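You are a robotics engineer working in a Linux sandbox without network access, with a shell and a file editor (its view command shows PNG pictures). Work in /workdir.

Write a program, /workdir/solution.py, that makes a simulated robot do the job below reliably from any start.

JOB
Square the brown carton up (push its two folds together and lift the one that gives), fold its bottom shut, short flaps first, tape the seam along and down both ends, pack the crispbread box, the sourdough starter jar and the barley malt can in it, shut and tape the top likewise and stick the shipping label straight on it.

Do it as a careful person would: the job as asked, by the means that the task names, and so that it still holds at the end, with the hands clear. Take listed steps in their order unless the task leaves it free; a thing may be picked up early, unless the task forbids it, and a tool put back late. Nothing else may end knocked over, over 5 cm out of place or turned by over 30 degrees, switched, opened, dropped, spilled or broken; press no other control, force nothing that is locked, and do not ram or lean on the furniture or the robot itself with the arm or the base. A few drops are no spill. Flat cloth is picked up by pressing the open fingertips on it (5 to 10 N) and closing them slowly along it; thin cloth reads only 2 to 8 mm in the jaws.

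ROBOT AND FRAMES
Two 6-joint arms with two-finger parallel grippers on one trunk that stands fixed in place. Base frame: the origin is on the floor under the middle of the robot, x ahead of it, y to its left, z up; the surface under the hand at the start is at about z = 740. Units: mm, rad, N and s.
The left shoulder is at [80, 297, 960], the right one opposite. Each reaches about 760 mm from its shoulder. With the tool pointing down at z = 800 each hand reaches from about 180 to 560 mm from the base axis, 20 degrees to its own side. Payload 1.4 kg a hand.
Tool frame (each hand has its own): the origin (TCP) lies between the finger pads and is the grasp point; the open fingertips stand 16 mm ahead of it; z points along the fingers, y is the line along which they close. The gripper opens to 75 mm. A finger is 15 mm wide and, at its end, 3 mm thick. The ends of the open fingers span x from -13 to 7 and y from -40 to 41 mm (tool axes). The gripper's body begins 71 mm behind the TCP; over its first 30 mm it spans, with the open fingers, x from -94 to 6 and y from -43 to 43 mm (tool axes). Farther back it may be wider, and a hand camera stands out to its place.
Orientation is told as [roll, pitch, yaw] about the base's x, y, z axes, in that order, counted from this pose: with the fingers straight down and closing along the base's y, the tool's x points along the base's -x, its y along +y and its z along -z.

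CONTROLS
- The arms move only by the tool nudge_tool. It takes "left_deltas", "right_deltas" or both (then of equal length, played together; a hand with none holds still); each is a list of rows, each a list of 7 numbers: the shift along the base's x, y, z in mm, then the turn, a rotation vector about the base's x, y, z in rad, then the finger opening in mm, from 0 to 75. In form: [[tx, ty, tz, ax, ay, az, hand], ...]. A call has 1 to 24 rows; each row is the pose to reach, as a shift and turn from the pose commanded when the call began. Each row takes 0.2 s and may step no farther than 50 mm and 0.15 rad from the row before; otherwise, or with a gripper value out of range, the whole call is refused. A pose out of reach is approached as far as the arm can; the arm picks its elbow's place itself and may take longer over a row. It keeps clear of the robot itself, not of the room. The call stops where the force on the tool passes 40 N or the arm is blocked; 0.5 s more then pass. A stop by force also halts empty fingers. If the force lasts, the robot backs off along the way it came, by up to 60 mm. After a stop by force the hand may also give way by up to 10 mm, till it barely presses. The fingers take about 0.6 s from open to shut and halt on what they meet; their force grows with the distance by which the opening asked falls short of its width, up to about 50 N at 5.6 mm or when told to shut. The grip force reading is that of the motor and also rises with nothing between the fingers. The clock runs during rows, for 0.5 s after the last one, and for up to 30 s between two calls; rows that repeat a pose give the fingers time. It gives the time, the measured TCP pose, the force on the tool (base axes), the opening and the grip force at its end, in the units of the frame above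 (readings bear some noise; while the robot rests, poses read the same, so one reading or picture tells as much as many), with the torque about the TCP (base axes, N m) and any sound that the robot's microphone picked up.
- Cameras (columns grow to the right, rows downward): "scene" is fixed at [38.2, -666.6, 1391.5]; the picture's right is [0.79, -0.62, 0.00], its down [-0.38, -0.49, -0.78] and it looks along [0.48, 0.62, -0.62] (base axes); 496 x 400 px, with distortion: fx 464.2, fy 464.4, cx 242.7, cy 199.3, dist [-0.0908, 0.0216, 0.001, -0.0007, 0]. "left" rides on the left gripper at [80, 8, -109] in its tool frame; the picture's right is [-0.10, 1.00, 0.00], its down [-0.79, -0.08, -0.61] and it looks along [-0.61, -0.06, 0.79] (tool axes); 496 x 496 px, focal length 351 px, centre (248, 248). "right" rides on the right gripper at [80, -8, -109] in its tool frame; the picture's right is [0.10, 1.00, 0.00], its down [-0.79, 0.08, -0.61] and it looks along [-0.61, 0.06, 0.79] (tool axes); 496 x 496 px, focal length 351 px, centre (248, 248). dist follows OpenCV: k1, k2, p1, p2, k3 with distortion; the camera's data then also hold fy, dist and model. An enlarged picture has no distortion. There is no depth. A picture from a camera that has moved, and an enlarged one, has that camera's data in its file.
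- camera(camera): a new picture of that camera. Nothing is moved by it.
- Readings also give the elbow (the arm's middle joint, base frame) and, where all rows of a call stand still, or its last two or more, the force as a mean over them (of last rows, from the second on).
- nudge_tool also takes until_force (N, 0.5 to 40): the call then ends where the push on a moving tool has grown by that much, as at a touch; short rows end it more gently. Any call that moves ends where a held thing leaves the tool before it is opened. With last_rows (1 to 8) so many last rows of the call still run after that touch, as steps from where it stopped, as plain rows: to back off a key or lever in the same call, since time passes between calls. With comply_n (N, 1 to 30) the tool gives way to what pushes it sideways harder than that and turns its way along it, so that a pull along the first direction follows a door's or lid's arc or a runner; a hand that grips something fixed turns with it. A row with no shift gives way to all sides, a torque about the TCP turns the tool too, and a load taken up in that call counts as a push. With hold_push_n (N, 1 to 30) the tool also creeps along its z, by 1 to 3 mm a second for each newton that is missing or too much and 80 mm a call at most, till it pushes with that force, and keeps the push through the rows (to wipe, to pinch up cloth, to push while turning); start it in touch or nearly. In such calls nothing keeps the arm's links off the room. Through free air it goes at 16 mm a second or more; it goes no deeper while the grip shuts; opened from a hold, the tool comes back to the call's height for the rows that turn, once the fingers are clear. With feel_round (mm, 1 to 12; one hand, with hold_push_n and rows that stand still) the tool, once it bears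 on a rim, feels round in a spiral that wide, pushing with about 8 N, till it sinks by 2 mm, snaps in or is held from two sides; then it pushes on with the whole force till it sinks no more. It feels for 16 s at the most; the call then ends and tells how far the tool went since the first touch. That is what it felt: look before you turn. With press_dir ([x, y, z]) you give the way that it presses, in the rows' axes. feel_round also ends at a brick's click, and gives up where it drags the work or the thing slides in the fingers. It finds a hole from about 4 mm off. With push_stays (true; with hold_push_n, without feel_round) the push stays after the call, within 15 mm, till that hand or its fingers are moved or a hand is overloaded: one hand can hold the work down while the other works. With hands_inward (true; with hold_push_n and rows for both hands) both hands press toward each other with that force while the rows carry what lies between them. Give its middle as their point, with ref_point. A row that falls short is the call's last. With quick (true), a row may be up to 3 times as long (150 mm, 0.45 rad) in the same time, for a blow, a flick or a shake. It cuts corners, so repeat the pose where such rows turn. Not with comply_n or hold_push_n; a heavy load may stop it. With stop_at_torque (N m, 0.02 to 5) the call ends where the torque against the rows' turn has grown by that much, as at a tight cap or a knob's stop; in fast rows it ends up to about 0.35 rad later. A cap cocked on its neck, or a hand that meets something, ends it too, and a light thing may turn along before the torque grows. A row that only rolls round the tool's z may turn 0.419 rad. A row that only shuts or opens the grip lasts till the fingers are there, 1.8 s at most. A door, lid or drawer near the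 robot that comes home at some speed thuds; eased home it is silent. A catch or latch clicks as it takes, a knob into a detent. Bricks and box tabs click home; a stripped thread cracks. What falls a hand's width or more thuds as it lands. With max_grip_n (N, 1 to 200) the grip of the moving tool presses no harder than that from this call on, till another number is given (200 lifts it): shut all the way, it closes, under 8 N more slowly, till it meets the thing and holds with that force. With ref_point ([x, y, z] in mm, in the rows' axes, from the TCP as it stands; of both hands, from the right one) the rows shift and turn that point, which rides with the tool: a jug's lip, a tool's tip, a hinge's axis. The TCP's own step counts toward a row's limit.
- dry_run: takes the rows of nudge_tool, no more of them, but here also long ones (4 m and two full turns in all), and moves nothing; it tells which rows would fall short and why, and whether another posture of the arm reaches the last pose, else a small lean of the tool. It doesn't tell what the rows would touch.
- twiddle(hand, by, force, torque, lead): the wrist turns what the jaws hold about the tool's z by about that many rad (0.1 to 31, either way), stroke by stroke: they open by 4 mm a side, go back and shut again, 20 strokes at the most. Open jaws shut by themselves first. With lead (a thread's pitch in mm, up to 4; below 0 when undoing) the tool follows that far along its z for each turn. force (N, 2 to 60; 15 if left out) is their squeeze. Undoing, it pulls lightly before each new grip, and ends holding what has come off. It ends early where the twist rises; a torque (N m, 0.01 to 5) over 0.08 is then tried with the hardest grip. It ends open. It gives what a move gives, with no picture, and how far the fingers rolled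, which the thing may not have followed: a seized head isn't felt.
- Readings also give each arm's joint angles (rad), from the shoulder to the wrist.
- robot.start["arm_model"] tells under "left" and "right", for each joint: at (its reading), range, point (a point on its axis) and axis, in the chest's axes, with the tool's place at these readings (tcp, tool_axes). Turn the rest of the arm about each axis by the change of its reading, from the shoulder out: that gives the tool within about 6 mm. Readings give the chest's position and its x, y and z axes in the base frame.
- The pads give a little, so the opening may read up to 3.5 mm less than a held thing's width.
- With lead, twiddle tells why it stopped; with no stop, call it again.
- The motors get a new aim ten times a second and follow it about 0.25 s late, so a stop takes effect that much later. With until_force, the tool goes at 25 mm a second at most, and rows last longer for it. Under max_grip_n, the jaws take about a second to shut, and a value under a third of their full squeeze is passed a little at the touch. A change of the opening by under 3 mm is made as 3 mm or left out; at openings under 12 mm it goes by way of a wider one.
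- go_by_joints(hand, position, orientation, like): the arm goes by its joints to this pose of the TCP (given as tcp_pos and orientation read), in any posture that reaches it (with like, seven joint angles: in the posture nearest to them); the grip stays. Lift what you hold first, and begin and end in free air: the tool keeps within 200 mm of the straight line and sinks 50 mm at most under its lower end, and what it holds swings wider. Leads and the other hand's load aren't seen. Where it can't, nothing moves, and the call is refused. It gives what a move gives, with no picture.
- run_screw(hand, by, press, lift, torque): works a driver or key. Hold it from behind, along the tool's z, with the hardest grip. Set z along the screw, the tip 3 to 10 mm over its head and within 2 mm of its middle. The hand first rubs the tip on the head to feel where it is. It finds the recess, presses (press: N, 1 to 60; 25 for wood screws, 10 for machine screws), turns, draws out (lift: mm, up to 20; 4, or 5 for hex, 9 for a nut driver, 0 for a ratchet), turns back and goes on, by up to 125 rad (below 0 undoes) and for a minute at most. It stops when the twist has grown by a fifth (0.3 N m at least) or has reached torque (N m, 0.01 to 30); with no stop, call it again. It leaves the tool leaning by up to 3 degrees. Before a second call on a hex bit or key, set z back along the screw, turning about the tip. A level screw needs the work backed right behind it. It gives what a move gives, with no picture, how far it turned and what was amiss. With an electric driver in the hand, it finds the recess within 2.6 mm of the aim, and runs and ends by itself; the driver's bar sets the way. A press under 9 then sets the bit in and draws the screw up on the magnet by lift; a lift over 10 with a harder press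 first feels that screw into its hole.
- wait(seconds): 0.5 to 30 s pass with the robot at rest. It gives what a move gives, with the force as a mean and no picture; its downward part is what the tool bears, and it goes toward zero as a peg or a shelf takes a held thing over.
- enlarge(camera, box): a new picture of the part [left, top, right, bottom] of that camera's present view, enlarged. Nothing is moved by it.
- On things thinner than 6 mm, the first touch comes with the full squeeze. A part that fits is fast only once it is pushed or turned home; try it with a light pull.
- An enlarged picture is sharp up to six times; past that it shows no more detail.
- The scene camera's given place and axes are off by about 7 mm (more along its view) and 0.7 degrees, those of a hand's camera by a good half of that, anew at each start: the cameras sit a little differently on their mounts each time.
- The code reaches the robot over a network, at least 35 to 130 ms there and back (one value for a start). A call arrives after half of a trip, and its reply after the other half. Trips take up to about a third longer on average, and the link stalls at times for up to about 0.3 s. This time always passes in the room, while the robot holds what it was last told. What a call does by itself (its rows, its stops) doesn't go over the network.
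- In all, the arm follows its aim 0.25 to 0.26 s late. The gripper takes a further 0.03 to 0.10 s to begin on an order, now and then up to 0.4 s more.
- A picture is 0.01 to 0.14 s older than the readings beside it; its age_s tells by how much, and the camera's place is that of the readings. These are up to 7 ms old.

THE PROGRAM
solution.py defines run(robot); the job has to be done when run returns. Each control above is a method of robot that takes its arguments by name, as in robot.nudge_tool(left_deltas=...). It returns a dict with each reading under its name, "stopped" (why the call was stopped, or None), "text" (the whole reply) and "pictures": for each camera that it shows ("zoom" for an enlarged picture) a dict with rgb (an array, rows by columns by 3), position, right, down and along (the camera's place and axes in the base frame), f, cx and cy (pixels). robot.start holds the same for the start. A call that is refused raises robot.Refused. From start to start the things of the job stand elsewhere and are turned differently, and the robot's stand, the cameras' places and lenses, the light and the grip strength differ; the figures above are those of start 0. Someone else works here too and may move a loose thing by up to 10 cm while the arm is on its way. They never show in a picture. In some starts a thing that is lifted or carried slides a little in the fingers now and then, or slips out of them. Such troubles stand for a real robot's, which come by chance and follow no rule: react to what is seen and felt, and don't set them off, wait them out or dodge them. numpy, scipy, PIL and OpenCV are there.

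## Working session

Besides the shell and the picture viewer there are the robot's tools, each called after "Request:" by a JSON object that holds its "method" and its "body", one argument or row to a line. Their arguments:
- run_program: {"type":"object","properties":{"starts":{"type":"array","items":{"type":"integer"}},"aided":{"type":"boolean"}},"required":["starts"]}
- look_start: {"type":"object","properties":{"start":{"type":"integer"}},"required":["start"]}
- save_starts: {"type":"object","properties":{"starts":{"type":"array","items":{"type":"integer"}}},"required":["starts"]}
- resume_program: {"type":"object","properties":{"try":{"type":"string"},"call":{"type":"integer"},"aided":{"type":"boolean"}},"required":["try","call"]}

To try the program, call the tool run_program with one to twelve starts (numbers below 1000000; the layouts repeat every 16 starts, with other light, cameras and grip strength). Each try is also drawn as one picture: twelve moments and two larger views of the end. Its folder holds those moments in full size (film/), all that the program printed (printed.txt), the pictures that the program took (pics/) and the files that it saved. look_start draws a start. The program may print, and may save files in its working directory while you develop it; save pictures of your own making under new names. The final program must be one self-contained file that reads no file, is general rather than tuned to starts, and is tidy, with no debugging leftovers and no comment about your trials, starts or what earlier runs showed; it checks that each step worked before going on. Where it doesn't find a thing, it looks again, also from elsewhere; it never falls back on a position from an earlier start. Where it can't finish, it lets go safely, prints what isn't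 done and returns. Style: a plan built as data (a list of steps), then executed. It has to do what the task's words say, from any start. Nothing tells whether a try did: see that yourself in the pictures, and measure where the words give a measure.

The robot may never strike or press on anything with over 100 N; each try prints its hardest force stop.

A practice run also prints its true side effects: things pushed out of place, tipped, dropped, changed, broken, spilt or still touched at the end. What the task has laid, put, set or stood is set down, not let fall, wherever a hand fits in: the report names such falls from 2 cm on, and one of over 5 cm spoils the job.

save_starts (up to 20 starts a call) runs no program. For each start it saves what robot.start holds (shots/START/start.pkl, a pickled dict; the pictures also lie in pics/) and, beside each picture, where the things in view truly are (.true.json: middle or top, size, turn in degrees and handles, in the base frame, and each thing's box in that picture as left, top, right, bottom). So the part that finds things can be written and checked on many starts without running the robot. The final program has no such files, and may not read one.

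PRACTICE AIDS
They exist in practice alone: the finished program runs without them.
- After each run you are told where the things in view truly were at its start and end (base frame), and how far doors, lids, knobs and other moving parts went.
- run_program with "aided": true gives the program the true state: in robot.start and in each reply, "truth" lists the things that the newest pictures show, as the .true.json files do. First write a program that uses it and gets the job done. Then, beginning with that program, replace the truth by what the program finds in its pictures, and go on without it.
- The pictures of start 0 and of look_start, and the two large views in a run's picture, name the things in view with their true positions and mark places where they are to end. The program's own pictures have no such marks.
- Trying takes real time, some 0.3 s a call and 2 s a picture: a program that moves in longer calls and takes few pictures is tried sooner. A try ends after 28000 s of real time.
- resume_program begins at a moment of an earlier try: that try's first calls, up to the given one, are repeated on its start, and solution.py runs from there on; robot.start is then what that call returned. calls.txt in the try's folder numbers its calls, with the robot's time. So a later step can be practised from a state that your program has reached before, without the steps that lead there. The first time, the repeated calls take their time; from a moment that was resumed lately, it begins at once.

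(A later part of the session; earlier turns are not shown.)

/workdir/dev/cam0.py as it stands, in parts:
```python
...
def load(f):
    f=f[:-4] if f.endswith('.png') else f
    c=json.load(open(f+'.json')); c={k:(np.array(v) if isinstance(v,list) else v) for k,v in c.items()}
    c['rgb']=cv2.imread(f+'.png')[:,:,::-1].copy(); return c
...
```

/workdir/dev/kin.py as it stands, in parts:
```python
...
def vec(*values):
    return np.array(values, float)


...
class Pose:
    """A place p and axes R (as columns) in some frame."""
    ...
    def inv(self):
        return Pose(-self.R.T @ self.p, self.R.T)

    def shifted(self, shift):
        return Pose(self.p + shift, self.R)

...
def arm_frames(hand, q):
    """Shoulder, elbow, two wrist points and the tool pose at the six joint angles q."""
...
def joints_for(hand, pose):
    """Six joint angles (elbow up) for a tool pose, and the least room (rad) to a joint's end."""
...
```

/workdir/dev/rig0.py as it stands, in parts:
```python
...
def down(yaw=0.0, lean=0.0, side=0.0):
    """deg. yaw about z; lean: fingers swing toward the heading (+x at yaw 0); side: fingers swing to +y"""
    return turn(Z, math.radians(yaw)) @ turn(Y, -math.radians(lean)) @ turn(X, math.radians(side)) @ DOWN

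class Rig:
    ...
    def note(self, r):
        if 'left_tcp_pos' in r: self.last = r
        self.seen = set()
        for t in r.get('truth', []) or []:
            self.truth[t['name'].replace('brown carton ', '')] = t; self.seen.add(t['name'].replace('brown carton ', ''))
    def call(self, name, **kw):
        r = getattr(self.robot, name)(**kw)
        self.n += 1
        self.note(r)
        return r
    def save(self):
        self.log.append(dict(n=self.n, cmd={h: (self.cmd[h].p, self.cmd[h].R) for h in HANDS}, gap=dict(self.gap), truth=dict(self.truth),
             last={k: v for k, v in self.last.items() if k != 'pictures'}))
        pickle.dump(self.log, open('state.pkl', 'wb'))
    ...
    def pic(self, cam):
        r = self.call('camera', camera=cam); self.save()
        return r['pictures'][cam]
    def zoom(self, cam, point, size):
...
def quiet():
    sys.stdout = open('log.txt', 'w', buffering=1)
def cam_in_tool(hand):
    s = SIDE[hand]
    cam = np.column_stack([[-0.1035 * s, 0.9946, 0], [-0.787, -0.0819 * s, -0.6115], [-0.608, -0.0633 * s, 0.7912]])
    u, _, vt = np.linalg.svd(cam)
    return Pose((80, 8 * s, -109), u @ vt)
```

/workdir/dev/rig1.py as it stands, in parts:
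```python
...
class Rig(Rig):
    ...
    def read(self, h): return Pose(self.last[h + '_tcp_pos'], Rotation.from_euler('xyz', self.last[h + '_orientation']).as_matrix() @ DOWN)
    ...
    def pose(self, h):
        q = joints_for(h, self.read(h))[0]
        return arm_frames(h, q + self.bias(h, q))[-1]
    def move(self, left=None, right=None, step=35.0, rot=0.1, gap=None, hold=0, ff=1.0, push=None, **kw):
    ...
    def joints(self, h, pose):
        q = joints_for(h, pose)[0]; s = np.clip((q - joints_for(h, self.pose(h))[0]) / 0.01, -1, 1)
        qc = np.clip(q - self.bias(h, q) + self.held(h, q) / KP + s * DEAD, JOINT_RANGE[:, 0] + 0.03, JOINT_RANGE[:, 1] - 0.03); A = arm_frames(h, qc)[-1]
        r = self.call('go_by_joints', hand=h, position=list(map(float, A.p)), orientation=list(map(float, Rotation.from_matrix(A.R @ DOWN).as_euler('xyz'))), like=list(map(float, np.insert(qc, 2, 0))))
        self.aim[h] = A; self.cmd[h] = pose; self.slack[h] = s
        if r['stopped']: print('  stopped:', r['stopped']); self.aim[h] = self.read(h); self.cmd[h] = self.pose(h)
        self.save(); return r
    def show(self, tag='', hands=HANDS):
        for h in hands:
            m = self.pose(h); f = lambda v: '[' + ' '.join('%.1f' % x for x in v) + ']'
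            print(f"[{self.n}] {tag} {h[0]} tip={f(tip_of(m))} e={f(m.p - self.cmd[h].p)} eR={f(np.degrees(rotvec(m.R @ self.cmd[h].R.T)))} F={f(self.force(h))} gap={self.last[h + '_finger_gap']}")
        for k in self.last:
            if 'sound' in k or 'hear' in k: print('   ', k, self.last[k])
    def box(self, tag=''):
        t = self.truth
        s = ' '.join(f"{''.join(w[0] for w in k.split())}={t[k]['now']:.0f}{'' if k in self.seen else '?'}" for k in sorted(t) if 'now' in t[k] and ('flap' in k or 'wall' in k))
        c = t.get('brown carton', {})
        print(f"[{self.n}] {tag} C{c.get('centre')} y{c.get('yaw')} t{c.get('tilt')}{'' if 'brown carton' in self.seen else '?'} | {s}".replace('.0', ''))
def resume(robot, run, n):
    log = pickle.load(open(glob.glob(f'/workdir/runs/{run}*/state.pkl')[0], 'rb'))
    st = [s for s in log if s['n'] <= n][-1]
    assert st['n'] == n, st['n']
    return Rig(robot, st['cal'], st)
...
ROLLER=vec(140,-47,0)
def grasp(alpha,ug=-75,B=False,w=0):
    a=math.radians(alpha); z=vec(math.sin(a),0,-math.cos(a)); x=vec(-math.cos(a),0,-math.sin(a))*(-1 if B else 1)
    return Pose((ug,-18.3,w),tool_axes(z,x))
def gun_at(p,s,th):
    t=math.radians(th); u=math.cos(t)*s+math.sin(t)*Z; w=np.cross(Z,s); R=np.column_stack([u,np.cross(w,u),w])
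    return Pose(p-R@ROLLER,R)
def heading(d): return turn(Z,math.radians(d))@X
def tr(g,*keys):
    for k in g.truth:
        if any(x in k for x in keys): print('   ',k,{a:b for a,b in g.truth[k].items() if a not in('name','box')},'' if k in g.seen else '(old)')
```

Request:
{"method": "resume_program", "body": {
  "try": "014_start4",
  "call": 10,
  "aided": true
}}

```text
start 4: the program ran to its end; ended at 26 s after 11 calls; force stops 0; side effects: pk gun is still touched; picture: runs/016_start4/film.png
truly, at the start (base frame, mm): crispbread box middle [374.0, 374.0, 773.0], turned -178.0 degrees; brown carton inside top [400.0, 75.0, 818.0], turned -90.0 degrees; sourdough starter jar middle [333.0, -216.0, 776.0], turned -179.0 degrees; barley malt can middle [304.0, -420.0, 775.0], turned 76.0 degrees; shipping label middle [520.0, 345.0, 815.0], turned -90.0 degrees; brown carton back bottom flap middle [356.0, -75.0, 751.0], turned to 0.0 degrees (shut 90.0, open 0.0); brown carton front bottom flap middle [356.0, 75.0, 742.0], turned to 0.0 degrees (shut 90.0, open 0.0); brown carton back wall middle [445.0, -75.0, 751.0], turned to 178.0 degrees (shut 90.0, open 0.0); brown carton left bottom flap middle [360.0, 110.0, 748.0], turned to 0.0 degrees (shut 90.0, open 0.0); brown carton left wall middle [445.0, 110.0, 748.0], turned to 2.0 degrees (shut 90.0, open 0.0); brown carton back top flap middle [534.0, -75.0, 751.0], turned to 0.0 degrees (shut 90.0, open 0.0); brown carton left top flap middle [530.0, 110.0, 748.0], turned to 0.0 degrees (shut 90.0, open 0.0); brown carton front top flap middle [534.0, 75.0, 742.0], turned to 0.0 degrees (shut 90.0, open 0.0); label feeder middle [546.0, 345.0, 777.0], turned -90.0 degrees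; bakery door lever middle [139.0, 586.0, 1021.0], turned to -0.0 degrees (shut 0.0, open 40.0)
truly, at the end (base frame, mm): crispbread box middle [374.0, 374.0, 773.0], turned -178.0 degrees; brown carton inside top [400.0, 75.0, 818.0], turned -90.0 degrees; sourdough starter jar middle [333.0, -216.0, 776.0], turned -179.0 degrees; barley malt can middle [304.0, -420.0, 775.0], turned 76.0 degrees; shipping label middle [520.0, 345.0, 815.0], turned -90.0 degrees; red tape gun middle [408.0, -42.0, 869.0], turned 45.0 degrees; brown carton back bottom flap middle [356.0, -75.0, 751.0], turned to 0.4 degrees (shut 90.0, open 0.0); brown carton back wall middle [445.0, -75.0, 751.0], turned to 178.0 degrees (shut 90.0, open 0.0); brown carton right wall middle [445.0, -110.0, 744.0], turned to 2.0 degrees (shut 90.0, open 0.0); brown carton back top flap middle [534.0, -75.0, 751.0], turned to 0.0 degrees (shut 90.0, open 0.0); brown carton front bottom flap middle [356.0, 75.0, 742.0], turned to 0.1 degrees (shut 90.0, open 0.0); brown carton right top flap middle [530.0, -110.0, 744.0], turned to 0.0 degrees (shut 90.0, open 0.0); brown carton left bottom flap middle [360.0, 110.0, 748.0], turned to -0.0 degrees (shut 90.0, open 0.0); brown carton left wall middle [445.0, 110.0, 748.0], turned to 2.0 degrees (shut 90.0, open 0.0); brown carton front top flap middle [534.0, 75.0, 742.0], turned to 0.0 degrees (shut 90.0, open 0.0); brown carton left top flap middle [530.0, 110.0, 748.0], turned to -0.0 degrees (shut 90.0, open 0.0)
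truly, parts that move: brown carton back bottom flap turns from 90 (shut) to 0 (open) degrees: 0 at the start, 0 to 0.4 on the way, 0.4 at the end; brown carton front bottom flap turns from 90 (shut) to 0 (open) degrees: 0 at the start, 0 to 0.1 on the way, 0.1 at the end; brown carton back wall turns from 90 (shut) to 0 (open) degrees: 178 at the start, 178 to 178 on the way, 178 at the end; brown carton left bottom flap turns from 90 (shut) to 0 (open) degrees: 0 at the start, 0 to 0 on the way, -0 at the end; brown carton left wall turns from 90 (shut) to 0 (open) degrees: 2 at the start, 2 to 2 on the way, 2 at the end; brown carton back top flap turns from 90 (shut) to 0 (open) degrees: 0 at the start, 0 to 0 on the way, 0 at the end; brown carton left top flap turns from 90 (shut) to 0 (open) degrees: 0 at the start, 0 to 0 on the way, -0 at the end; brown carton front top flap turns from 90 (shut) to 0 (open) degrees: 0 at the start, 0 to 0 on the way, 0 at the end
```

```bash
cd /workdir; dev/l; dev/mont.py last c=3
```

```text
/workdir/runs/016_start4
[11] a r tip=[317.3 -153.4 977.3] e=[1.0 2.5 -0.8] eR=[0.5 0.5 0.5] F=[1.6 -2.3 -4.4] gap=21.9
    roller [387.2  -61.92 823.69]
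    red tape gun {'centre': [309.0, -136.0, 920.0], 'size': [307.0, 125.0, 58.0], 'yaw': 47.0, 'tilt': 89, 'foot_top_z': [755.0, 1085.0], 'handles': [[290.0, -157.0, 1011.0]]} 
[12] b r tip=[315.6 -157.4 937.9] e=[-0.8 -1.4 -0.4] eR=[0.7 -0.4 -0.2] F=[0.1 -0.4 -2.2] gap=21.9
    roller [389.08 -66.31 785.67]
    red tape gun {'centre': [309.0, -141.0, 880.0], 'size': [307.0, 125.0, 58.0], 'yaw': 45.0, 'tilt': 90, 'foot_top_z': [716.0, 1045.0], 'handles': [[289.0, -161.0, 971.0]]} 
[14] c r tip=[316.8 -158.0 919.8] e=[0.2 -1.8 1.2] eR=[0.4 -1.4 -0.8] F=[0.4 -0.8 4.4] gap=21.9
    roller [393.93 -68.27 768.59]
    red tape gun {'centre': [313.0, -138.0, 862.0], 'size': [307.0, 125.0, 58.0], 'yaw': 43.0, 'tilt': 90, 'foot_top_z': [698.0, 1026.0], 'handles': [[290.0, -159.0, 952.0]]} 
[16] d r tip=[359.5 -113.3 921.0] e=[0.6 0.3 2.6] eR=[0.1 -0.7 -0.1] F=[-1.9 -4.1 3.3] gap=21.9
    roller [433.66 -23.72 768.26]
    red tape gun {'centre': [355.0, -93.0, 864.0], 'size': [307.0, 125.0, 58.0], 'yaw': 45.0, 'tilt': 90, 'foot_top_z': [699.0, 1028.0], 'handles': [[334.0, -115.0, 954.0]]} 
[18] e r tip=[413.9 -58.8 922.3] e=[-1.4 -1.5 3.9] eR=[-1.0 -0.0 0.1] F=[-3.3 -5.1 1.0] gap=21.9
    roller [485.9  28.2 767. ]
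    red tape gun {'centre': [410.0, -40.0, 865.0], 'size': [307.0, 125.0, 58.0], 'yaw': 45.0, 'tilt': 90, 'foot_top_z': [700.0, 1030.0], 'handles': [[389.0, -61.0, 955.0]]} 
[20] f r tip=[414.2 -58.9 926.9] e=[-1.0 -1.6 -21.2] eR=[-1.6 1.0 0.4] F=[-1.1 0.3 -5.3] gap=21.9
    roller [483.12  26.63 769.51]
    red tape gun {'centre': [408.0, -42.0, 869.0], 'size': [307.0, 125.0, 58.0], 'yaw': 45.0, 'tilt': 90, 'foot_top_z': [703.0, 1034.0], 'handles': [[389.0, -61.0, 960.0]]} 
33.71579551696777
/workdir/runs/016_start4 5 (1488, 788)
```

View /workdir/tmp/a.png

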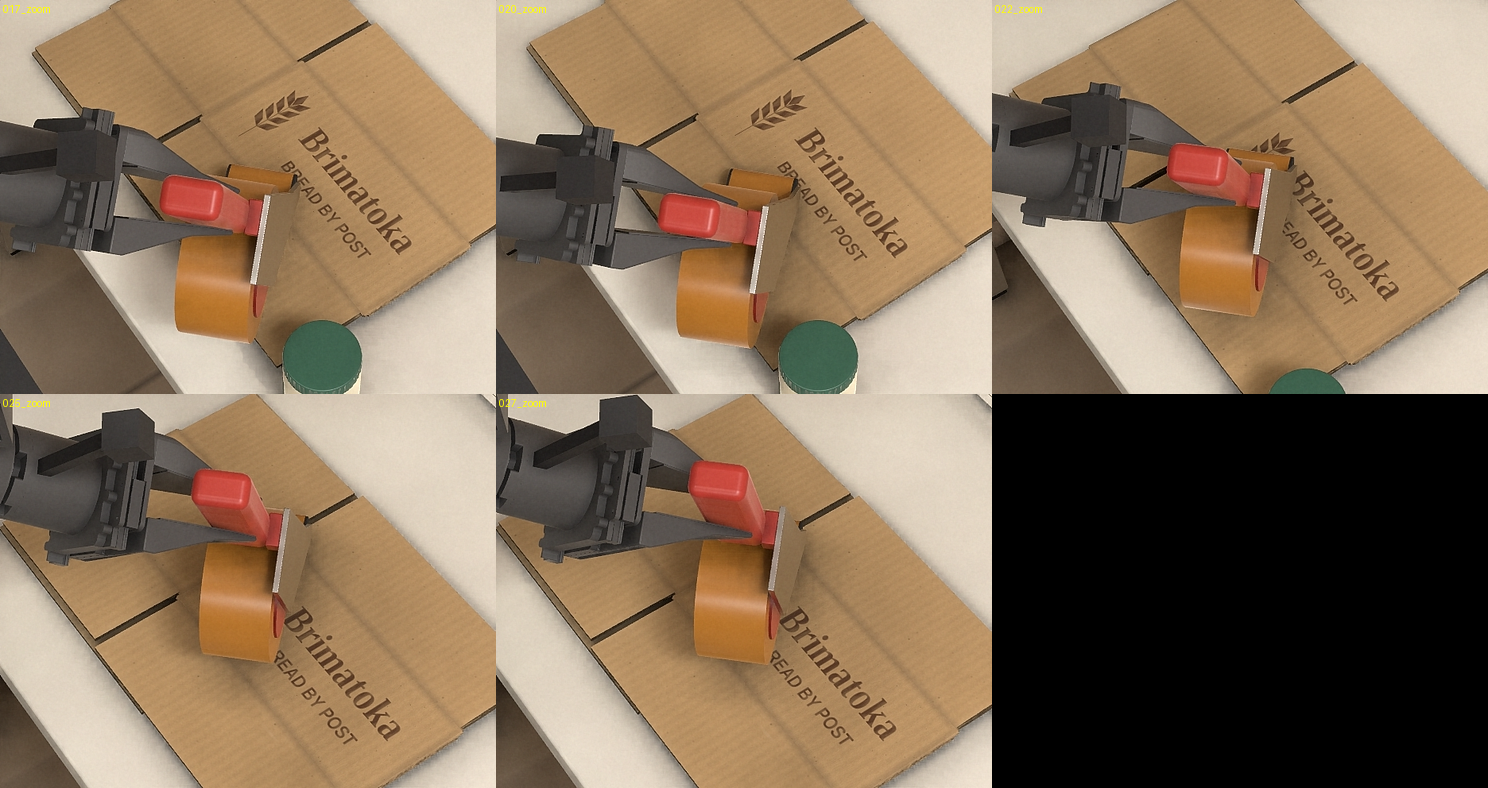

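```bash
cd /workdir; cat runs/016_start4/calls.txt | cut -c1-400 | tail -12; python3 -c "
import pickle,sys
sys.path.insert(0,'dev')
from rig1 import *
L=pickle.load(open('runs/016_start4/state.pkl','rb'))
for s in L:
    if s['n'] in (14,16,18,20):
        print(s['n'],s['last']['right_joint angles'],joints_for('right',Pose(*s['aim']['right'])),s['slack']['right'],s['last']['right_torque'])
print([s for s in L if s['n']==20][0]['last']['text'][:900])
"
```

```text
10 13.8 s go_by_joints
11 14.6 s nudge_tool
12 16.0 s nudge_tool
13 16.1 s enlarge
14 17.7 s nudge_tool
15 17.8 s enlarge
16 20.9 s nudge_tool
17 21.0 s enlarge
18 24.8 s nudge_tool
19 24.9 s enlarge
20 26.3 s nudge_tool
21 26.4 s enlarge
14 [1.121, 0.164, 0.0, 2.302, 0.696, 2.58, -0.983] (array([ 1.13,  0.19,  2.32,  0.72,  2.55, -1.02]), np.float64(0.552887031569377)) [ 1.  1.  1. -1.  1.  1.] [0.49, -0.22, 0.1]
16 [1.056, 0.325, 0.0, 2.08, 0.651, 2.564, -1.115] (array([ 1.05,  0.35,  2.07,  0.67,  2.51, -1.18]), np.float64(0.5977408396309007)) [-1.  1. -1. -1. -1. -1.] [0.36, -0.41, -0.05]
18 [1.002, 0.552, 0.0, 1.731, 0.705, 2.553, -1.215] (array([ 0.99,  0.59,  1.72,  0.76,  2.5 , -1.27]), np.float64(0.6048466395530414)) [-1.  1. -1.  1. -1. -1.] [0.39, -0.5, -0.06]
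20 [1.0, 0.546, 0.0, 1.71, 0.745, 2.543, -1.223] (array([ 0.99,  0.47,  1.65,  0.8 ,  2.59, -1.24]), np.float64(0.5150355762180046)) [-1. -1. -1.  1. -1. -1.] [0.18, -0.25, -0.03]
clock: 26.3
left_tcp_pos: [290.0, 173.4, 1029.6]
left_orientation: [0.003, -0.023, -0.009]
left_wrist_force: [0.1, 0.9, -0.4]
left_torque: [0.04, 0.03, 0.04]
left_finger_gap: 75.0
left_gripper_force: 0.0
left_joint angles: [0.442, 0.113, 0.0, 1.504, 1.506, 1.583, 0.433]
left_elbow: [105.1, 278.8, 1222.0]
right_tcp_pos: [405.2, -60.2, 942.4]
right_orientation: [-0.634, 0.806, 1.871]
right_wrist_force: [-1.1, 0.3, -5.3]
right_torque: [0.18, -0.25, -0.03]
right_finger_gap: 21.9
right_gripper_force: 52.3
right_joint angles: [1.0, 0.546, 0.0, 1.71, 0.745, 2.543, -1.223]
right_elbow: [144.9, -168.1, 1185.9]
right hand out of reach, approached as far as the arm can: row 4 (row 4: the arm would meet the other arm; short by 7.0 mm and 0.017 rad)
right joints allow a turn about the tool's z of: [0.0, -0.698]
chest position: [-0.0, -0.0, 960.0]
chest axes: [[1.0, 0.0, 0.0], [0.0, 1.0, 0.0], [0.0, 0
```

```bash
cd /workdir; python3 - <<'E'
s=open('dev/rig0.py').read()
s=s.replace("""        self.n += 1
        self.note(r)
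""","""        self.n += 1
        self.note(r)
        for l in r['text'].split('\\n'):
            if name not in ('camera', 'enlarge') and not l.startswith(('clock', 'left_', 'right_', 'chest', 'right joints allow', 'left joints allow', 'truth')) and l.strip(): print('  >>', l[:200])
""")
open('dev/rig0.py','w').write(s)
E
cat > solution.py <<'E'
import sys; sys.path.insert(0,'/workdir/dev')
from rig1 import *
def run(robot):
    quiet(); g=resume(robot,'016',18); t0=time.time()
    G=grasp(40,-62,w=-2)
    s=heading(45); c=vec(445,-10,764.5)
    def at(a,b,th=-62): return gun_at(c+s*a+Z*b,s,th)*G
    def sh(tag):
        g.show(tag,['right']); print('    roller',(g.pose('right')*G.inv())(ROLLER)); tr(g,'tape'); g.box()
    eye=vec(470,200,900); 
    g.move(left=Pose((420,300,940),down(0,20,0)))
    g.move(left=Pose((420,250,860),down(90,0,0)@np.eye(3))); g.show(); g.pic('left')
    g.move(right=at(60,30),step=5,push={'right':np.zeros(6)}); sh('f'); g.zoom('scene',c,300); g.pic('left')
    g.move(right=at(120,60),step=5); sh('f'); g.zoom('scene',c,300); g.pic('left')
    print(time.time()-t0)
E
sed -i 's/down(90,0,0)@np.eye(3)/down(90,0,0)/' solution.py; python3 - <<'E'
import sys; sys.path.insert(0,'/workdir/dev')
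from rig1 import *
for y in (90,-90):
  P=Pose((420,250,860),down(y,0,0)); C=P*cam_in_tool('left'); print(y,C.p,C.R[:,2],joints_for('left',P))
E
```

```text
90 [412. 170. 969.] [ 0.06  0.61 -0.79] (array([0.02, 0.42, 1.8 , 0.92, 1.57, 1.59]), np.float64(0.4715385494911628))
-90 [428. 330. 969.] [-0.06 -0.61 -0.79] (array([ 0.26,  0.47,  1.73,  0.94,  1.57, -1.32]), np.float64(0.5938670131075958))
```

```bash
cd /workdir; sed -i 's/Pose((420,250,860),down(90,0,0))/Pose((400,200,820),down(-80,25,0))/' solution.py; dev/mock
```

```text
mock ok, sim s 10
```

Request:
{"method": "resume_program", "body": {
  "try": "016_start4",
  "call": 18,
  "aided": true
}}

```text
start 4: the program ran to its end; ended at 36 s after 9 calls; force stops 0; side effects: pk gun is still touched; picture: runs/017_start4/film.png
truly, at the start (base frame, mm): crispbread box middle [374.0, 374.0, 773.0], turned -178.0 degrees; brown carton inside top [400.0, 75.0, 818.0], turned -90.0 degrees; sourdough starter jar middle [333.0, -216.0, 776.0], turned -179.0 degrees; barley malt can middle [304.0, -420.0, 775.0], turned 76.0 degrees; shipping label middle [520.0, 345.0, 815.0], turned -90.0 degrees; brown carton back bottom flap middle [356.0, -75.0, 751.0], turned to 0.0 degrees (shut 90.0, open 0.0); brown carton front bottom flap middle [356.0, 75.0, 742.0], turned to 0.0 degrees (shut 90.0, open 0.0); brown carton back wall middle [445.0, -75.0, 751.0], turned to 178.0 degrees (shut 90.0, open 0.0); brown carton left bottom flap middle [360.0, 110.0, 748.0], turned to 0.0 degrees (shut 90.0, open 0.0); brown carton left wall middle [445.0, 110.0, 748.0], turned to 2.0 degrees (shut 90.0, open 0.0); brown carton back top flap middle [534.0, -75.0, 751.0], turned to 0.0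 degrees (shut 90.0, open 0.0); brown carton left top flap middle [530.0, 110.0, 748.0], turned to 0.0 degrees (shut 90.0, open 0.0); brown carton front top flap middle [534.0, 75.0, 742.0], turned to 0.0 degrees (shut 90.0, open 0.0); label feeder middle [546.0, 345.0, 777.0], turned -90.0 degrees; bakery door lever middle [139.0, 586.0, 1021.0], turned to -0.0 degrees (shut 0.0, open 40.0)
truly, at the end (base frame, mm): brown carton middle [445.0, 75.0, 742.0], turned -90.0 degrees; brown carton inside top [400.0, 75.0, 818.0], turned -90.0 degrees; sourdough starter jar middle [333.0, -216.0, 776.0], turned -179.0 degrees; barley malt can middle [304.0, -420.0, 775.0], turned 76.0 degrees; shipping label middle [520.0, 345.0, 815.0], turned -90.0 degrees; red tape gun middle [449.0, 2.0, 926.0], turned 46.0 degrees; brown carton left wall middle [445.0, 110.0, 748.0], turned to 2.0 degrees (shut 90.0, open 0.0); brown carton left bottom flap middle [360.0, 110.0, 748.0], turned to -0.0 degrees (shut 90.0, open 0.0); brown carton front bottom flap middle [356.0, 75.0, 742.0], turned to 0.1 degrees (shut 90.0, open 0.0); brown carton left top flap middle [530.0, 110.0, 748.0], turned to -0.0 degrees (shut 90.0, open 0.0); brown carton front top flap middle [534.0, 75.0, 742.0], turned to 0.0 degrees (shut 90.0, open 0.0); label feeder middle [546.0, 345.0, 777.0], turned -90.0 degrees; brown carton back wall middle [445.0, -75.0, 751.0], turned to 178.0 degrees (shut 90.0, open 0.0); brown carton back bottom flap middle [356.0, -75.0, 751.0], turned to 0.4 degrees (shut 90.0, open 0.0); brown carton right wall middle [445.0, -110.0, 744.0], turned to 2.0 degrees (shut 90.0, open 0.0); brown carton back top flap middle [534.0, -75.0, 751.0], turned to 0.0 degrees (shut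 90.0, open 0.0)
truly, parts that move: brown carton back bottom flap turns from 90 (shut) to 0 (open) degrees: 0 at the start, 0 to 0.4 on the way, 0.4 at the end; brown carton front bottom flap turns from 90 (shut) to 0 (open) degrees: 0 at the start, 0 to 0.1 on the way, 0.1 at the end; brown carton back wall turns from 90 (shut) to 0 (open) degrees: 178 at the start, 178 to 178 on the way, 178 at the end; brown carton left bottom flap turns from 90 (shut) to 0 (open) degrees: 0 at the start, 0 to 0 on the way, -0 at the end; brown carton left wall turns from 90 (shut) to 0 (open) degrees: 2 at the start, 2 to 2 on the way, 2 at the end; brown carton back top flap turns from 90 (shut) to 0 (open) degrees: 0 at the start, 0 to 0 on the way, 0 at the end; brown carton left top flap turns from 90 (shut) to 0 (open) degrees: 0 at the start, 0 to 0 on the way, -0 at the end; brown carton front top flap turns from 90 (shut) to 0 (open) degrees: 0 at the start, 0 to 0 on the way, 0 at the end
```

```bash
cd /workdir; dev/l; dev/mont.py last c=3
```

```text
/workdir/runs/017_start4
[20]  l tip=[401.5 190.9 807.2] e=[-0.2 0.3 0.4] eR=[-0.2 0.2 0.5] F=[-4.4 1.2 0.2] gap=75.0
[20]  r tip=[414.5 -58.7 922.0] e=[-0.8 -1.4 3.7] eR=[-0.9 0.0 0.1] F=[-2.9 -4.1 2.1] gap=21.9
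[22] f r tip=[415.0 -56.5 940.0] e=[-0.1 0.7 -8.1] eR=[-1.2 1.4 0.4] F=[-0.2 0.5 -6.7] gap=21.9
    roller [482.68  30.35 782.78]
    red tape gun {'centre': [407.0, -40.0, 881.0], 'size': [307.0, 125.0, 58.0], 'yaw': 46.0, 'tilt': 90, 'foot_top_z': [716.0, 1047.0], 'handles': [[390.0, -59.0, 973.0]]} 
[22]  C[445, 75, 742] y-90 t0 | bbf=0 btf=0 bw=178 fbf=0 ftf=0 lbf=-0 ltf=-0 lw=2 rbf=0? rtf=0? rw=2?
[25] f r tip=[455.7 -14.1 982.9] e=[-2.1 0.5 4.6] eR=[0.1 0.1 0.4] F=[-3.1 -6.7 -4.5] gap=21.9
    roller [526.73  76.16 829.05]
    red tape gun {'centre': [449.0, 3.0, 926.0], 'size': [307.0, 125.0, 58.0], 'yaw': 46.0, 'tilt': 89, 'foot_top_z': [761.0, 1091.0], 'handles': [[429.0, -19.0, 1017.0]]} 
[25]  C[445, 75, 742] y-90 t0 | bbf=0 btf=0? bw=178 fbf=0 ftf=0 lbf=-0 ltf=-0 lw=2 rbf=0? rtf=0? rw=2
28.69630765914917
/workdir/runs/017_start4 5 (1488, 992)
```

View /workdir/tmp/a.png

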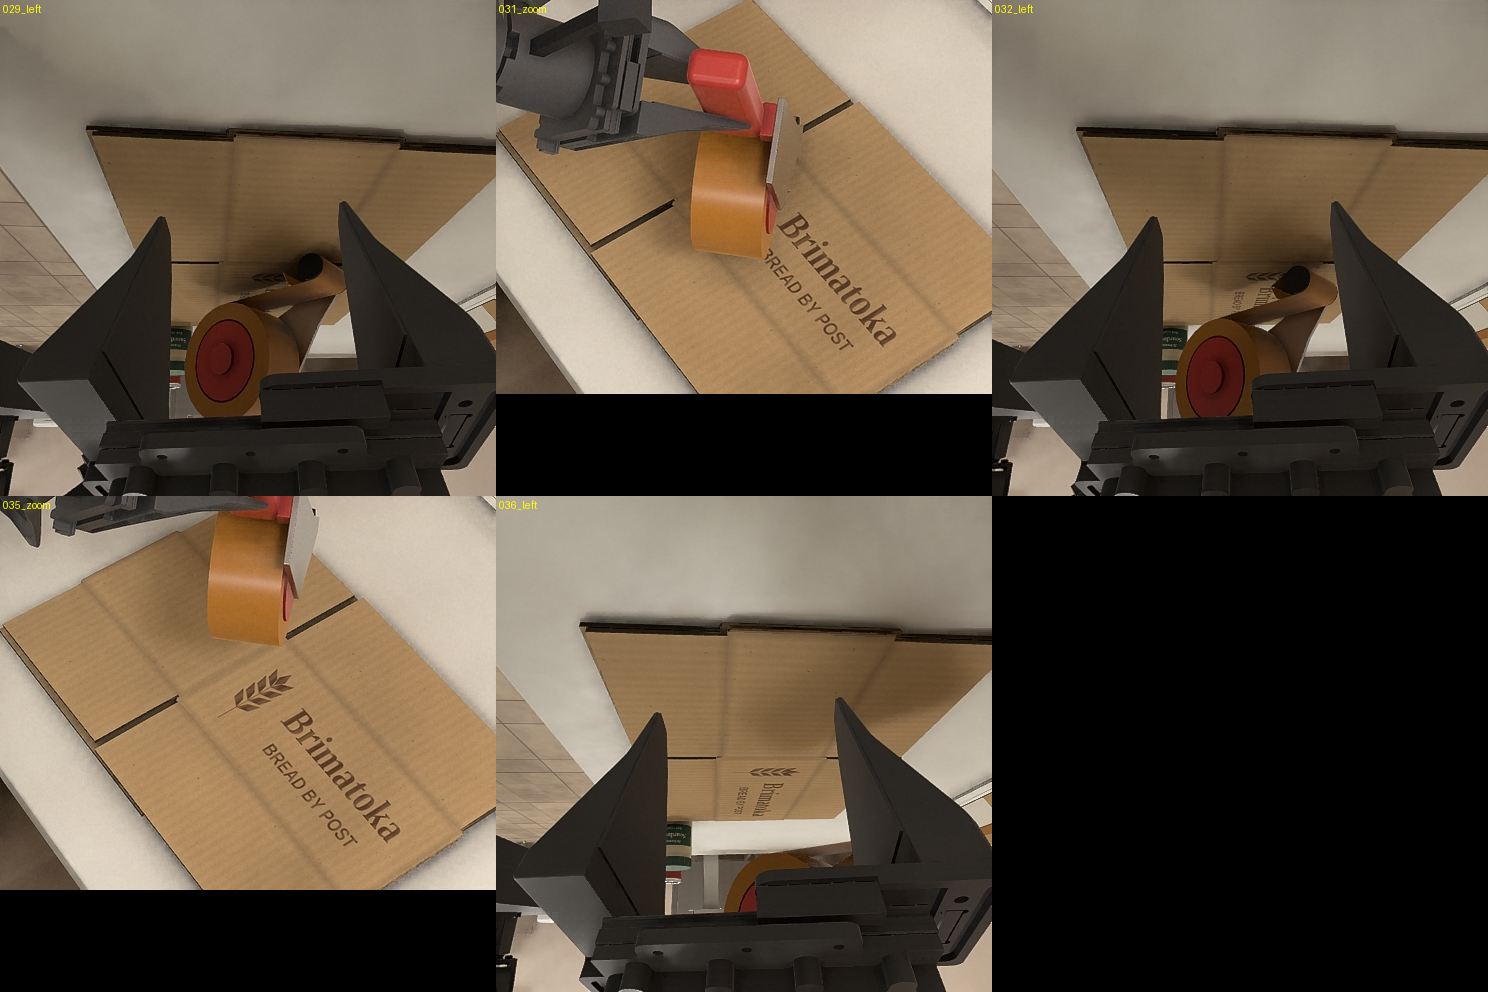

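```bash
cd /workdir; cat >> dev/rig1.py <<'E'
def look(g,h,point,size):
    C=g.pose(h)*cam_in_tool(h); d=C.inv()(point); return g.zoom(h,(248+351*d[0]/d[2],248+351*d[1]/d[2]),size*351/d[2])
def at_point(P,local,f): return np.r_[f,np.cross(P.R@local,f)/1000]
E
cat > solution.py <<'E'
import sys; sys.path.insert(0,'/workdir/dev')
from rig1 import *
def run(robot):
    quiet(); g=resume(robot,'017',25); t0=time.time()
    G=grasp(40,-62,w=-2); L=G.inv()(ROLLER)
    s=heading(45); c=vec(445,-10,764.5)
    def at(a,b,th=-72): return gun_at(c+s*a+Z*b,s,th)*G
    def sh(tag):
        g.show(tag,['right']); p=g.pose('right')(L); print('    roller',p); tr(g,'tape'); look(g,'left',p,130)
    g.move(right=at(-20,30),left=Pose((400,170,800),down(-80,35,0)))
    g.move(right=at(-20,0),step=5,push={'right':at_point(at(0,0),L,-12*Z)},hold=5); sh('a')
    g.move(right=at(30,0),step=5); sh('b')
    g.move(right=at(30,0,-55),rot=0.03,push={'right':at_point(at(0,0,-55),L,-12*Z)}); sh('c')
    g.move(right=at(30,0,-35),rot=0.03,push={'right':at_point(at(0,0,-35),L,-8*Z)}); sh('d')
    g.move(right=at(30,40,-35),step=5,push={'right':np.zeros(6)}); sh('f'); g.zoom('scene',c,300)
    print(time.time()-t0)
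E
dev/mock
```

```text
mock ok, sim s 15
```

Request:
{"method": "resume_program", "body": {
  "try": "017_start4",
  "call": 25,
  "aided": true
}}

```text
start 4: the program ran to its end; ended at 51 s after 12 calls; force stops 0; side effects: pk gun is still touched; picture: runs/018_start4/film.png
truly, at the start (base frame, mm): crispbread box middle [374.0, 374.0, 773.0], turned -178.0 degrees; brown carton inside top [400.0, 75.0, 818.0], turned -90.0 degrees; sourdough starter jar middle [333.0, -216.0, 776.0], turned -179.0 degrees; barley malt can middle [304.0, -420.0, 775.0], turned 76.0 degrees; shipping label middle [520.0, 345.0, 815.0], turned -90.0 degrees; brown carton back bottom flap middle [356.0, -75.0, 751.0], turned to 0.0 degrees (shut 90.0, open 0.0); brown carton front bottom flap middle [356.0, 75.0, 742.0], turned to 0.0 degrees (shut 90.0, open 0.0); brown carton back wall middle [445.0, -75.0, 751.0], turned to 178.0 degrees (shut 90.0, open 0.0); brown carton left bottom flap middle [360.0, 110.0, 748.0], turned to 0.0 degrees (shut 90.0, open 0.0); brown carton left wall middle [445.0, 110.0, 748.0], turned to 2.0 degrees (shut 90.0, open 0.0); brown carton back top flap middle [534.0, -75.0, 751.0], turned to 0.0 degrees (shut 90.0, open 0.0); brown carton left top flap middle [530.0, 110.0, 748.0], turned to 0.0 degrees (shut 90.0, open 0.0); brown carton front top flap middle [534.0, 75.0, 742.0], turned to 0.0 degrees (shut 90.0, open 0.0); label feeder middle [546.0, 345.0, 777.0], turned -90.0 degrees; bakery door lever middle [139.0, 586.0, 1021.0], turned to -0.0 degrees (shut 0.0, open 40.0)
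truly, at the end (base frame, mm): crispbread box middle [374.0, 374.0, 773.0], turned -178.0 degrees; brown carton inside top [400.0, 75.0, 818.0], turned -90.0 degrees; sourdough starter jar middle [333.0, -216.0, 776.0], turned -179.0 degrees; barley malt can middle [304.0, -420.0, 775.0], turned 76.0 degrees; shipping label middle [520.0, 345.0, 815.0], turned -90.0 degrees; brown carton left bottom flap middle [360.0, 110.0, 748.0], turned to -0.0 degrees (shut 90.0, open 0.0); brown carton left wall middle [445.0, 110.0, 748.0], turned to 2.0 degrees (shut 90.0, open 0.0); red tape gun middle [360.0, -82.0, 847.0], turned 53.0 degrees; brown carton front bottom flap middle [356.0, 75.0, 742.0], turned to 0.1 degrees (shut 90.0, open 0.0); brown carton left top flap middle [530.0, 110.0, 748.0], turned to -0.0 degrees (shut 90.0, open 0.0); brown carton back bottom flap middle [356.0, -75.0, 751.0], turned to 0.4 degrees (shut 90.0, open 0.0); brown carton front top flap middle [534.0, 75.0, 742.0], turned to 0.1 degrees (shut 90.0, open 0.0); brown carton back wall middle [445.0, -75.0, 751.0], turned to 178.0 degrees (shut 90.0, open 0.0); brown carton right wall middle [445.0, -110.0, 744.0], turned to 2.0 degrees (shut 90.0, open 0.0); label feeder middle [546.0, 345.0, 777.0], turned -90.0 degrees; brown carton right top flap middle [530.0, -110.0, 744.0], turned to 0.0 degrees (shut 90.0, open 0.0)
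truly, parts that move: brown carton back bottom flap turns from 90 (shut) to 0 (open) degrees: 0 at the start, 0 to 0.4 on the way, 0.4 at the end; brown carton front bottom flap turns from 90 (shut) to 0 (open) degrees: 0 at the start, 0 to 0.1 on the way, 0.1 at the end; brown carton back wall turns from 90 (shut) to 0 (open) degrees: 178 at the start, 178 to 178 on the way, 178 at the end; brown carton left bottom flap turns from 90 (shut) to 0 (open) degrees: 0 at the start, 0 to 0 on the way, -0 at the end; brown carton left wall turns from 90 (shut) to 0 (open) degrees: 2 at the start, 2 to 2 on the way, 2 at the end; brown carton back top flap turns from 90 (shut) to 0 (open) degrees: 0 at the start, 0 to 0 on the way, 0 at the end; brown carton left top flap turns from 90 (shut) to 0 (open) degrees: 0 at the start, 0 to 0 on the way, -0 at the end; brown carton front top flap turns from 90 (shut) to 0 (open) degrees: 0 at the start, 0 to 0.1 on the way, 0.1 at the end
```

```bash
cd /workdir; dev/l; dev/mont.py last c=3
```

```text
/workdir/runs/018_start4
[27] a r tip=[376.4 -94.4 936.7] e=[-2.5 -0.9 1.0] eR=[0.7 -0.2 -0.6] F=[-1.5 -0.3 12.2] gap=21.9
    roller [429.68 -23.31 766.57]
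    red tape gun {'centre': [368.0, -81.0, 879.0], 'size': [307.0, 125.0, 58.0], 'yaw': 46.0, 'tilt': 89, 'foot_top_z': [713.0, 1045.0], 'handles': [[356.0, -93.0, 973.0]]} 
[29] b r tip=[411.5 -60.4 938.5] e=[-2.6 -2.0 2.7] eR=[-0.9 0.5 0.1] F=[-3.2 -4.9 7.3] gap=21.9
    roller [462.04   6.39 765.71]
    red tape gun {'centre': [401.0, -48.0, 881.0], 'size': [307.0, 125.0, 58.0], 'yaw': 45.0, 'tilt': 90, 'foot_top_z': [716.0, 1047.0], 'handles': [[391.0, -58.0, 975.0]]} 
[31] c r tip=[379.1 -97.4 900.0] e=[-2.3 -6.2 -3.1] eR=[-0.5 0.2 -0.6] F=[1.0 2.4 5.4] gap=21.9
    roller [464.36   2.64 760.07]
    red tape gun {'centre': [383.0, -72.0, 846.0], 'size': [307.0, 125.0, 58.0], 'yaw': 44.0, 'tilt': 90, 'foot_top_z': [686.0, 1006.0], 'handles': [[352.0, -102.0, 931.0]]} 
  >> right hand out of reach, approached as far as the arm can: row 12 (row 12: the arm would meet the robot's body; short by 4.0 mm and 0.035 rad)
[33] d r tip=[353.4 -128.1 881.4] e=[-0.6 -7.8 30.7] eR=[-5.4 -3.8 -3.3] F=[-4.6 -1.4 18.5] gap=21.9
    roller [478.94 -13.23 792.59]
    red tape gun {'centre': [366.0, -89.0, 835.0], 'size': [307.0, 125.0, 58.0], 'yaw': 47.0, 'tilt': 92, 'foot_top_z': [695.0, 975.0], 'handles': [[320.0, -137.0, 903.0]]} 
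[35] f r tip=[353.8 -119.7 896.5] e=[0.3 -0.4 6.9] eR=[-2.9 0.5 -0.4] F=[0.9 -1.2 -7.5] gap=21.9
    roller [466.44   5.14 803.84]
    red tape gun {'centre': [360.0, -81.0, 848.0], 'size': [307.0, 125.0, 58.0], 'yaw': 53.0, 'tilt': 87, 'foot_top_z': [703.0, 992.0], 'handles': [[323.0, -133.0, 918.0]]} 
35.823620557785034
/workdir/runs/018_start4 6 (1488, 992)
```

View /workdir/tmp/a.png

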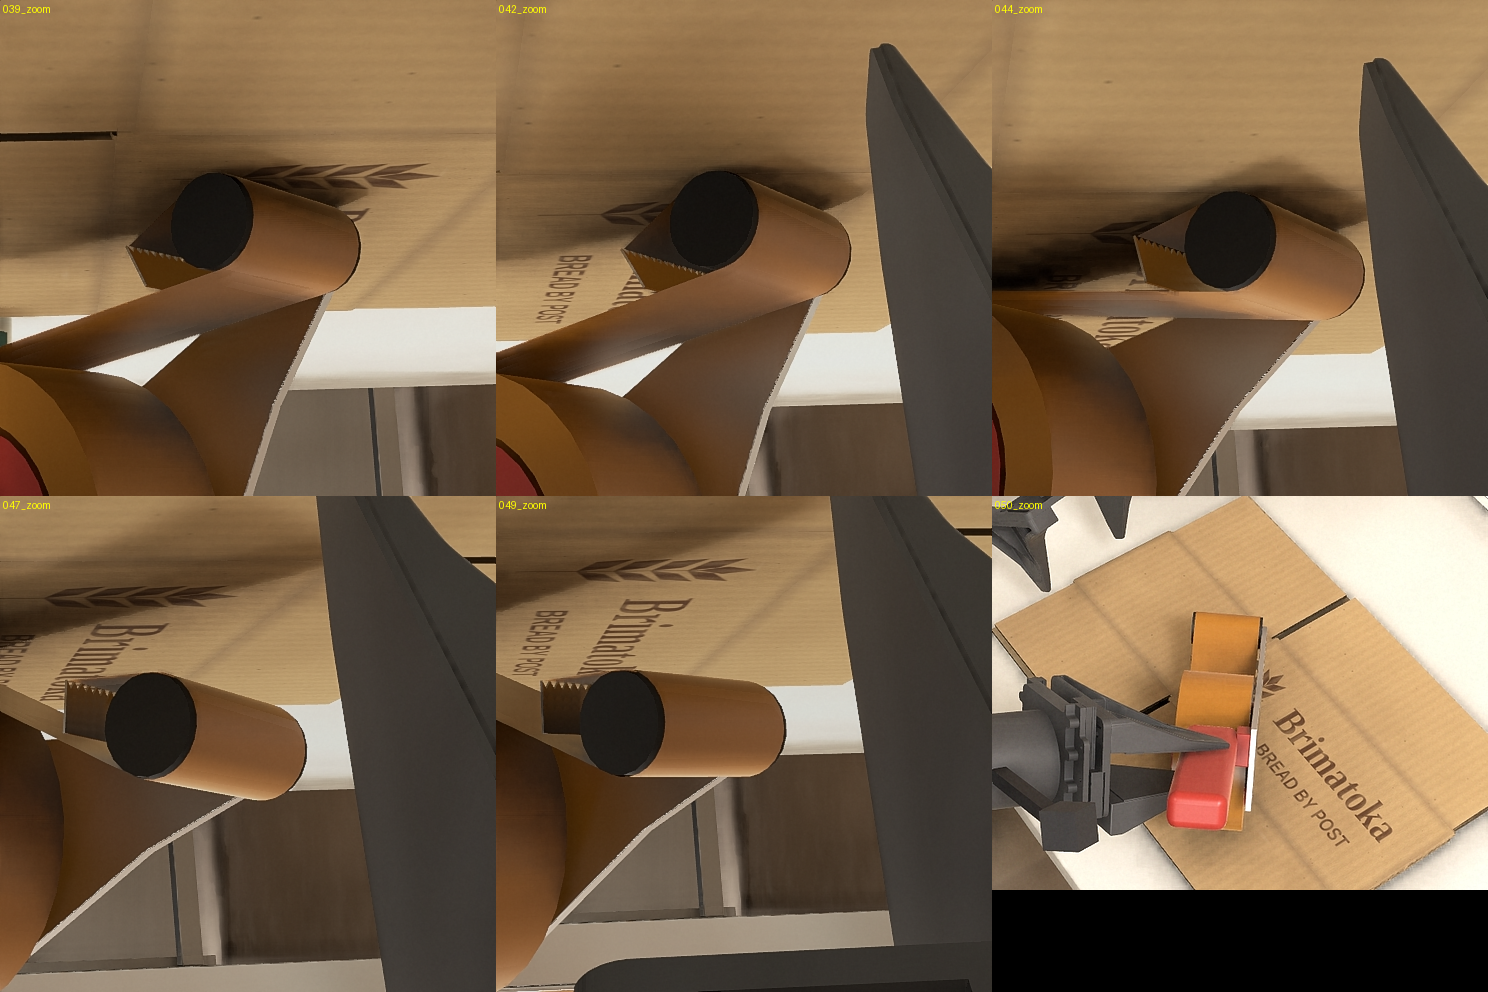

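```bash
cd /workdir; cat > tmp/t2.py <<'E'
import sys; sys.path.insert(0,'dev')
from rig1 import *
G=grasp(40,-62,w=-2)
for th in (-90,-105,-120,-135,-150):
    res=[]
    for hd in range(0,360,10):
      s=heading(hd)
      for cx in (380,445,510):
        for cy in (-120,-60,0,60,120):
          c=vec(cx,cy,764)
          m=min(joints_for('right',gun_at(c+s*a,s,th)*G)[1] for a in (-30,30))
          res.append((round(float(m),2),hd,cx,cy))
    res.sort(reverse=True); print(th,res[:4]); m,hd,cx,cy=res[0]; P=gun_at(vec(cx,cy,764),heading(hd),th)*G; print('   ',P.p,joints_for('right',P)[0], arm_frames('right',joints_for('right',P)[0])[3])
E
python3 tmp/t2.py
```

```text
-90 [(0.5, 50, 380, -120), (0.47, 60, 380, -60), (0.39, 70, 380, 60), (0.38, 200, 380, 0)]
    [ 363.08 -143.27  966.  ] [ 0.95  0.27  1.95  1.01  2.44 -1.45] [ 243.83  -43.2  1039.19]
-105 [(0.64, 200, 380, -60), (0.64, 190, 445, -120), (0.64, 190, 380, -120), (0.59, 210, 380, 0)]
    [356.24 -66.52 966.55] [0.24 0.31 1.91 0.79 0.68 1.4 ] [ 391.68 -219.29 1037.24]
-120 [(0.61, 220, 380, 120), (0.6, 210, 510, 60), (0.6, 210, 445, 60), (0.6, 200, 380, -60)]
    [320.38  72.59 953.29] [0.6  0.5  1.76 0.47 0.66 1.44] [ 392.42  -70.19 1016.67]
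-135 [(0.59, 210, 445, 60), (0.58, 220, 380, 120), (0.57, 200, 510, 0), (0.55, 210, 510, 60)]
    [337.88   0.46 927.13] [ 0.42  0.35  2.22 -0.11  0.63  1.45] [ 370.89 -160.23  978.88]
-150 [(0.52, 210, 510, 120), (0.49, 210, 510, 60), (0.46, 220, 445, 120), (0.44, 210, 445, 120)]
    [369.93  41.44 889.85] [ 0.48  0.62  2.18 -0.68  0.66  1.54] [ 392.87 -125.07  926.45]
```

```bash
cd /workdir; cat > tmp/t2.py <<'E'
import sys; sys.path.insert(0,'dev')
from rig1 import *
for top in (845,920):
 for alpha in (20,30,40,50):
  G=grasp(alpha,-60,False)
  res=[]
  for hd in range(170,250,10):
      s=heading(hd)
      for cx in (400,450,500,550,600):
        for cy in (-200,-150,-100,-50,0,50):
          c=vec(cx,cy,top)
          way=[(-122,-50,-100),(-122,12,-100),(-60,12,-125),(110,12,-140),(122,-50,-145)]
          m=[round(float(joints_for('right',gun_at(c+s*a+Z*b,s,th)*G)[1]),2) for a,b,th in way]
          res.append((min(m),hd,cx,cy,m))
  res.sort(reverse=True); print(top,alpha,res[:2])
  m,hd,cx,cy,_=res[0]; s=heading(hd);c=vec(cx,cy,top)
  if alpha==30:
   for a,b,th in way: P=gun_at(c+s*a+Z*b,s,th)*G; print('    ',P.p,joints_for('right',P)[0])
E
python3 tmp/t2.py
```

```text
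845 20 [(0.05, 190, 400, -100, [0.3, 0.05, 0.27, 0.19, 0.11]), (-0.01, 180, 400, -150, [0.31, 0.28, 0.28, 0.19, -0.01])]
845 30 [(-0.0, 190, 400, -100, [0.34, 0.07, 0.44, 0.28, -0.0]), (-0.04, 180, 400, -150, [0.48, 0.27, 0.46, 0.24, -0.04])]
     [513.78 -79.94 996.95] [0.12 0.87 1.01 1.19 0.52 1.45]
     [ 513.78  -79.94 1058.95] [0.12 0.89 0.71 1.47 0.52 1.45]
     [ 369.27 -105.42 1037.29] [0.08 0.08 2.06 0.53 0.48 1.41]
     [ 158.96 -142.5  1007.54] [-0.13 -0.86  2.77  0.9   0.35  0.97]
     [ 134.72 -146.78  933.22] [-0.24 -0.73  3.06  0.74  0.29  0.63]
845 40 [(-0.01, 190, 400, -100, [0.34, 0.03, 0.57, 0.28, -0.01]), (-0.05, 180, 400, -150, [0.47, 0.23, 0.52, 0.14, -0.05])]
845 50 [(-0.16, 190, 400, -150, [0.21, -0.16, 0.71, -0.06, 0.06]), (-0.2, 190, 400, -50, [0.36, -0.05, 0.33, 0.07, -0.2])]
920 20 [(-0.01, 170, 400, -200, [0.31, 0.09, 0.29, 0.19, -0.01]), (-0.03, 170, 450, -150, [0.24, 0.24, 0.22, 0.08, -0.03])]
920 30 [(0.05, 170, 450, -150, [0.29, 0.09, 0.26, 0.07, 0.05]), (-0.07, 180, 400, -50, [0.15, 0.15, 0.13, -0.07, -0.07])]
     [ 563.78 -170.06 1071.95] [-0.07  0.71  1.    1.09  0.55  1.77]
     [ 563.78 -170.06 1133.95] [-0.07  0.85  0.5   1.45  0.55  1.77]
     [ 419.27 -144.58 1112.29] [-0.01 -0.07  1.97  0.44  0.63  1.8 ]
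     [ 208.96 -107.5  1082.54] [ 0.39 -1.13  2.67  0.42  1.01  1.99]
     [ 184.72 -103.22 1008.22] [ 0.59 -1.46  3.    0.34  1.22  2.01]
920 40 [(-0.14, 180, 400, -100, [0.33, -0.07, 0.3, -0.02, -0.14]), (-0.18, 180, 400, -150, [0.16, -0.18, 0.52, 0.33, 0.06])]
920 50 [(-0.35, 170, 450, -100, [0.16, -0.33, 0.1, -0.28, -0.35]), (-0.36, 170, 450, -150, [0.13, -0.36, 0.23, -0.15, -0.27])]
```

```bash
cd /workdir; cat > solution.py <<'E'
import sys; sys.path.insert(0,'/workdir/dev')
from rig1 import *
def run(robot):
    quiet(); g=resume(robot,'017',25); t0=time.time()
    G=grasp(40,-62,w=-2); L=G.inv()(ROLLER)
    s=heading(205); c=vec(470,0,764.5)
    def at(a,b,th=-125): return gun_at(c+s*a+Z*b,s,th)*G
    def sh(tag):
        g.show(tag,['right']); p=g.pose('right')(L); print('    roller',p); tr(g,'tape'); g.zoom('scene',c,300)
    g.move(left=Pose((400,300,900),down(0,20,0)))
    P=g.cmd['right']; g.move(right=P.shifted(Z*70))
    g.joints('right',at(-40,120)); g.show()
    g.move(right=at(-40,20)); sh('0')
    g.move(right=at(-40,0),step=5,push={'right':at_point(at(0,0),L,-10*Z)},hold=5); sh('a')
    g.move(right=at(40,0),step=5); sh('b')
    g.move(right=at(40,40),step=5,push={'right':np.zeros(6)}); sh('f'); g.box()
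    g.move(right=at(40,0),step=5,push={'right':at_point(at(0,0),L,-10*Z)},hold=5)
    g.move(right=at(-40,0),step=5); sh('back')
    g.move(right=at(-40,40),step=5,push={'right':np.zeros(6)}); sh('f'); g.box()
    print(time.time()-t0)
E
dev/mock
```

```text
mock ok, sim s 27
```

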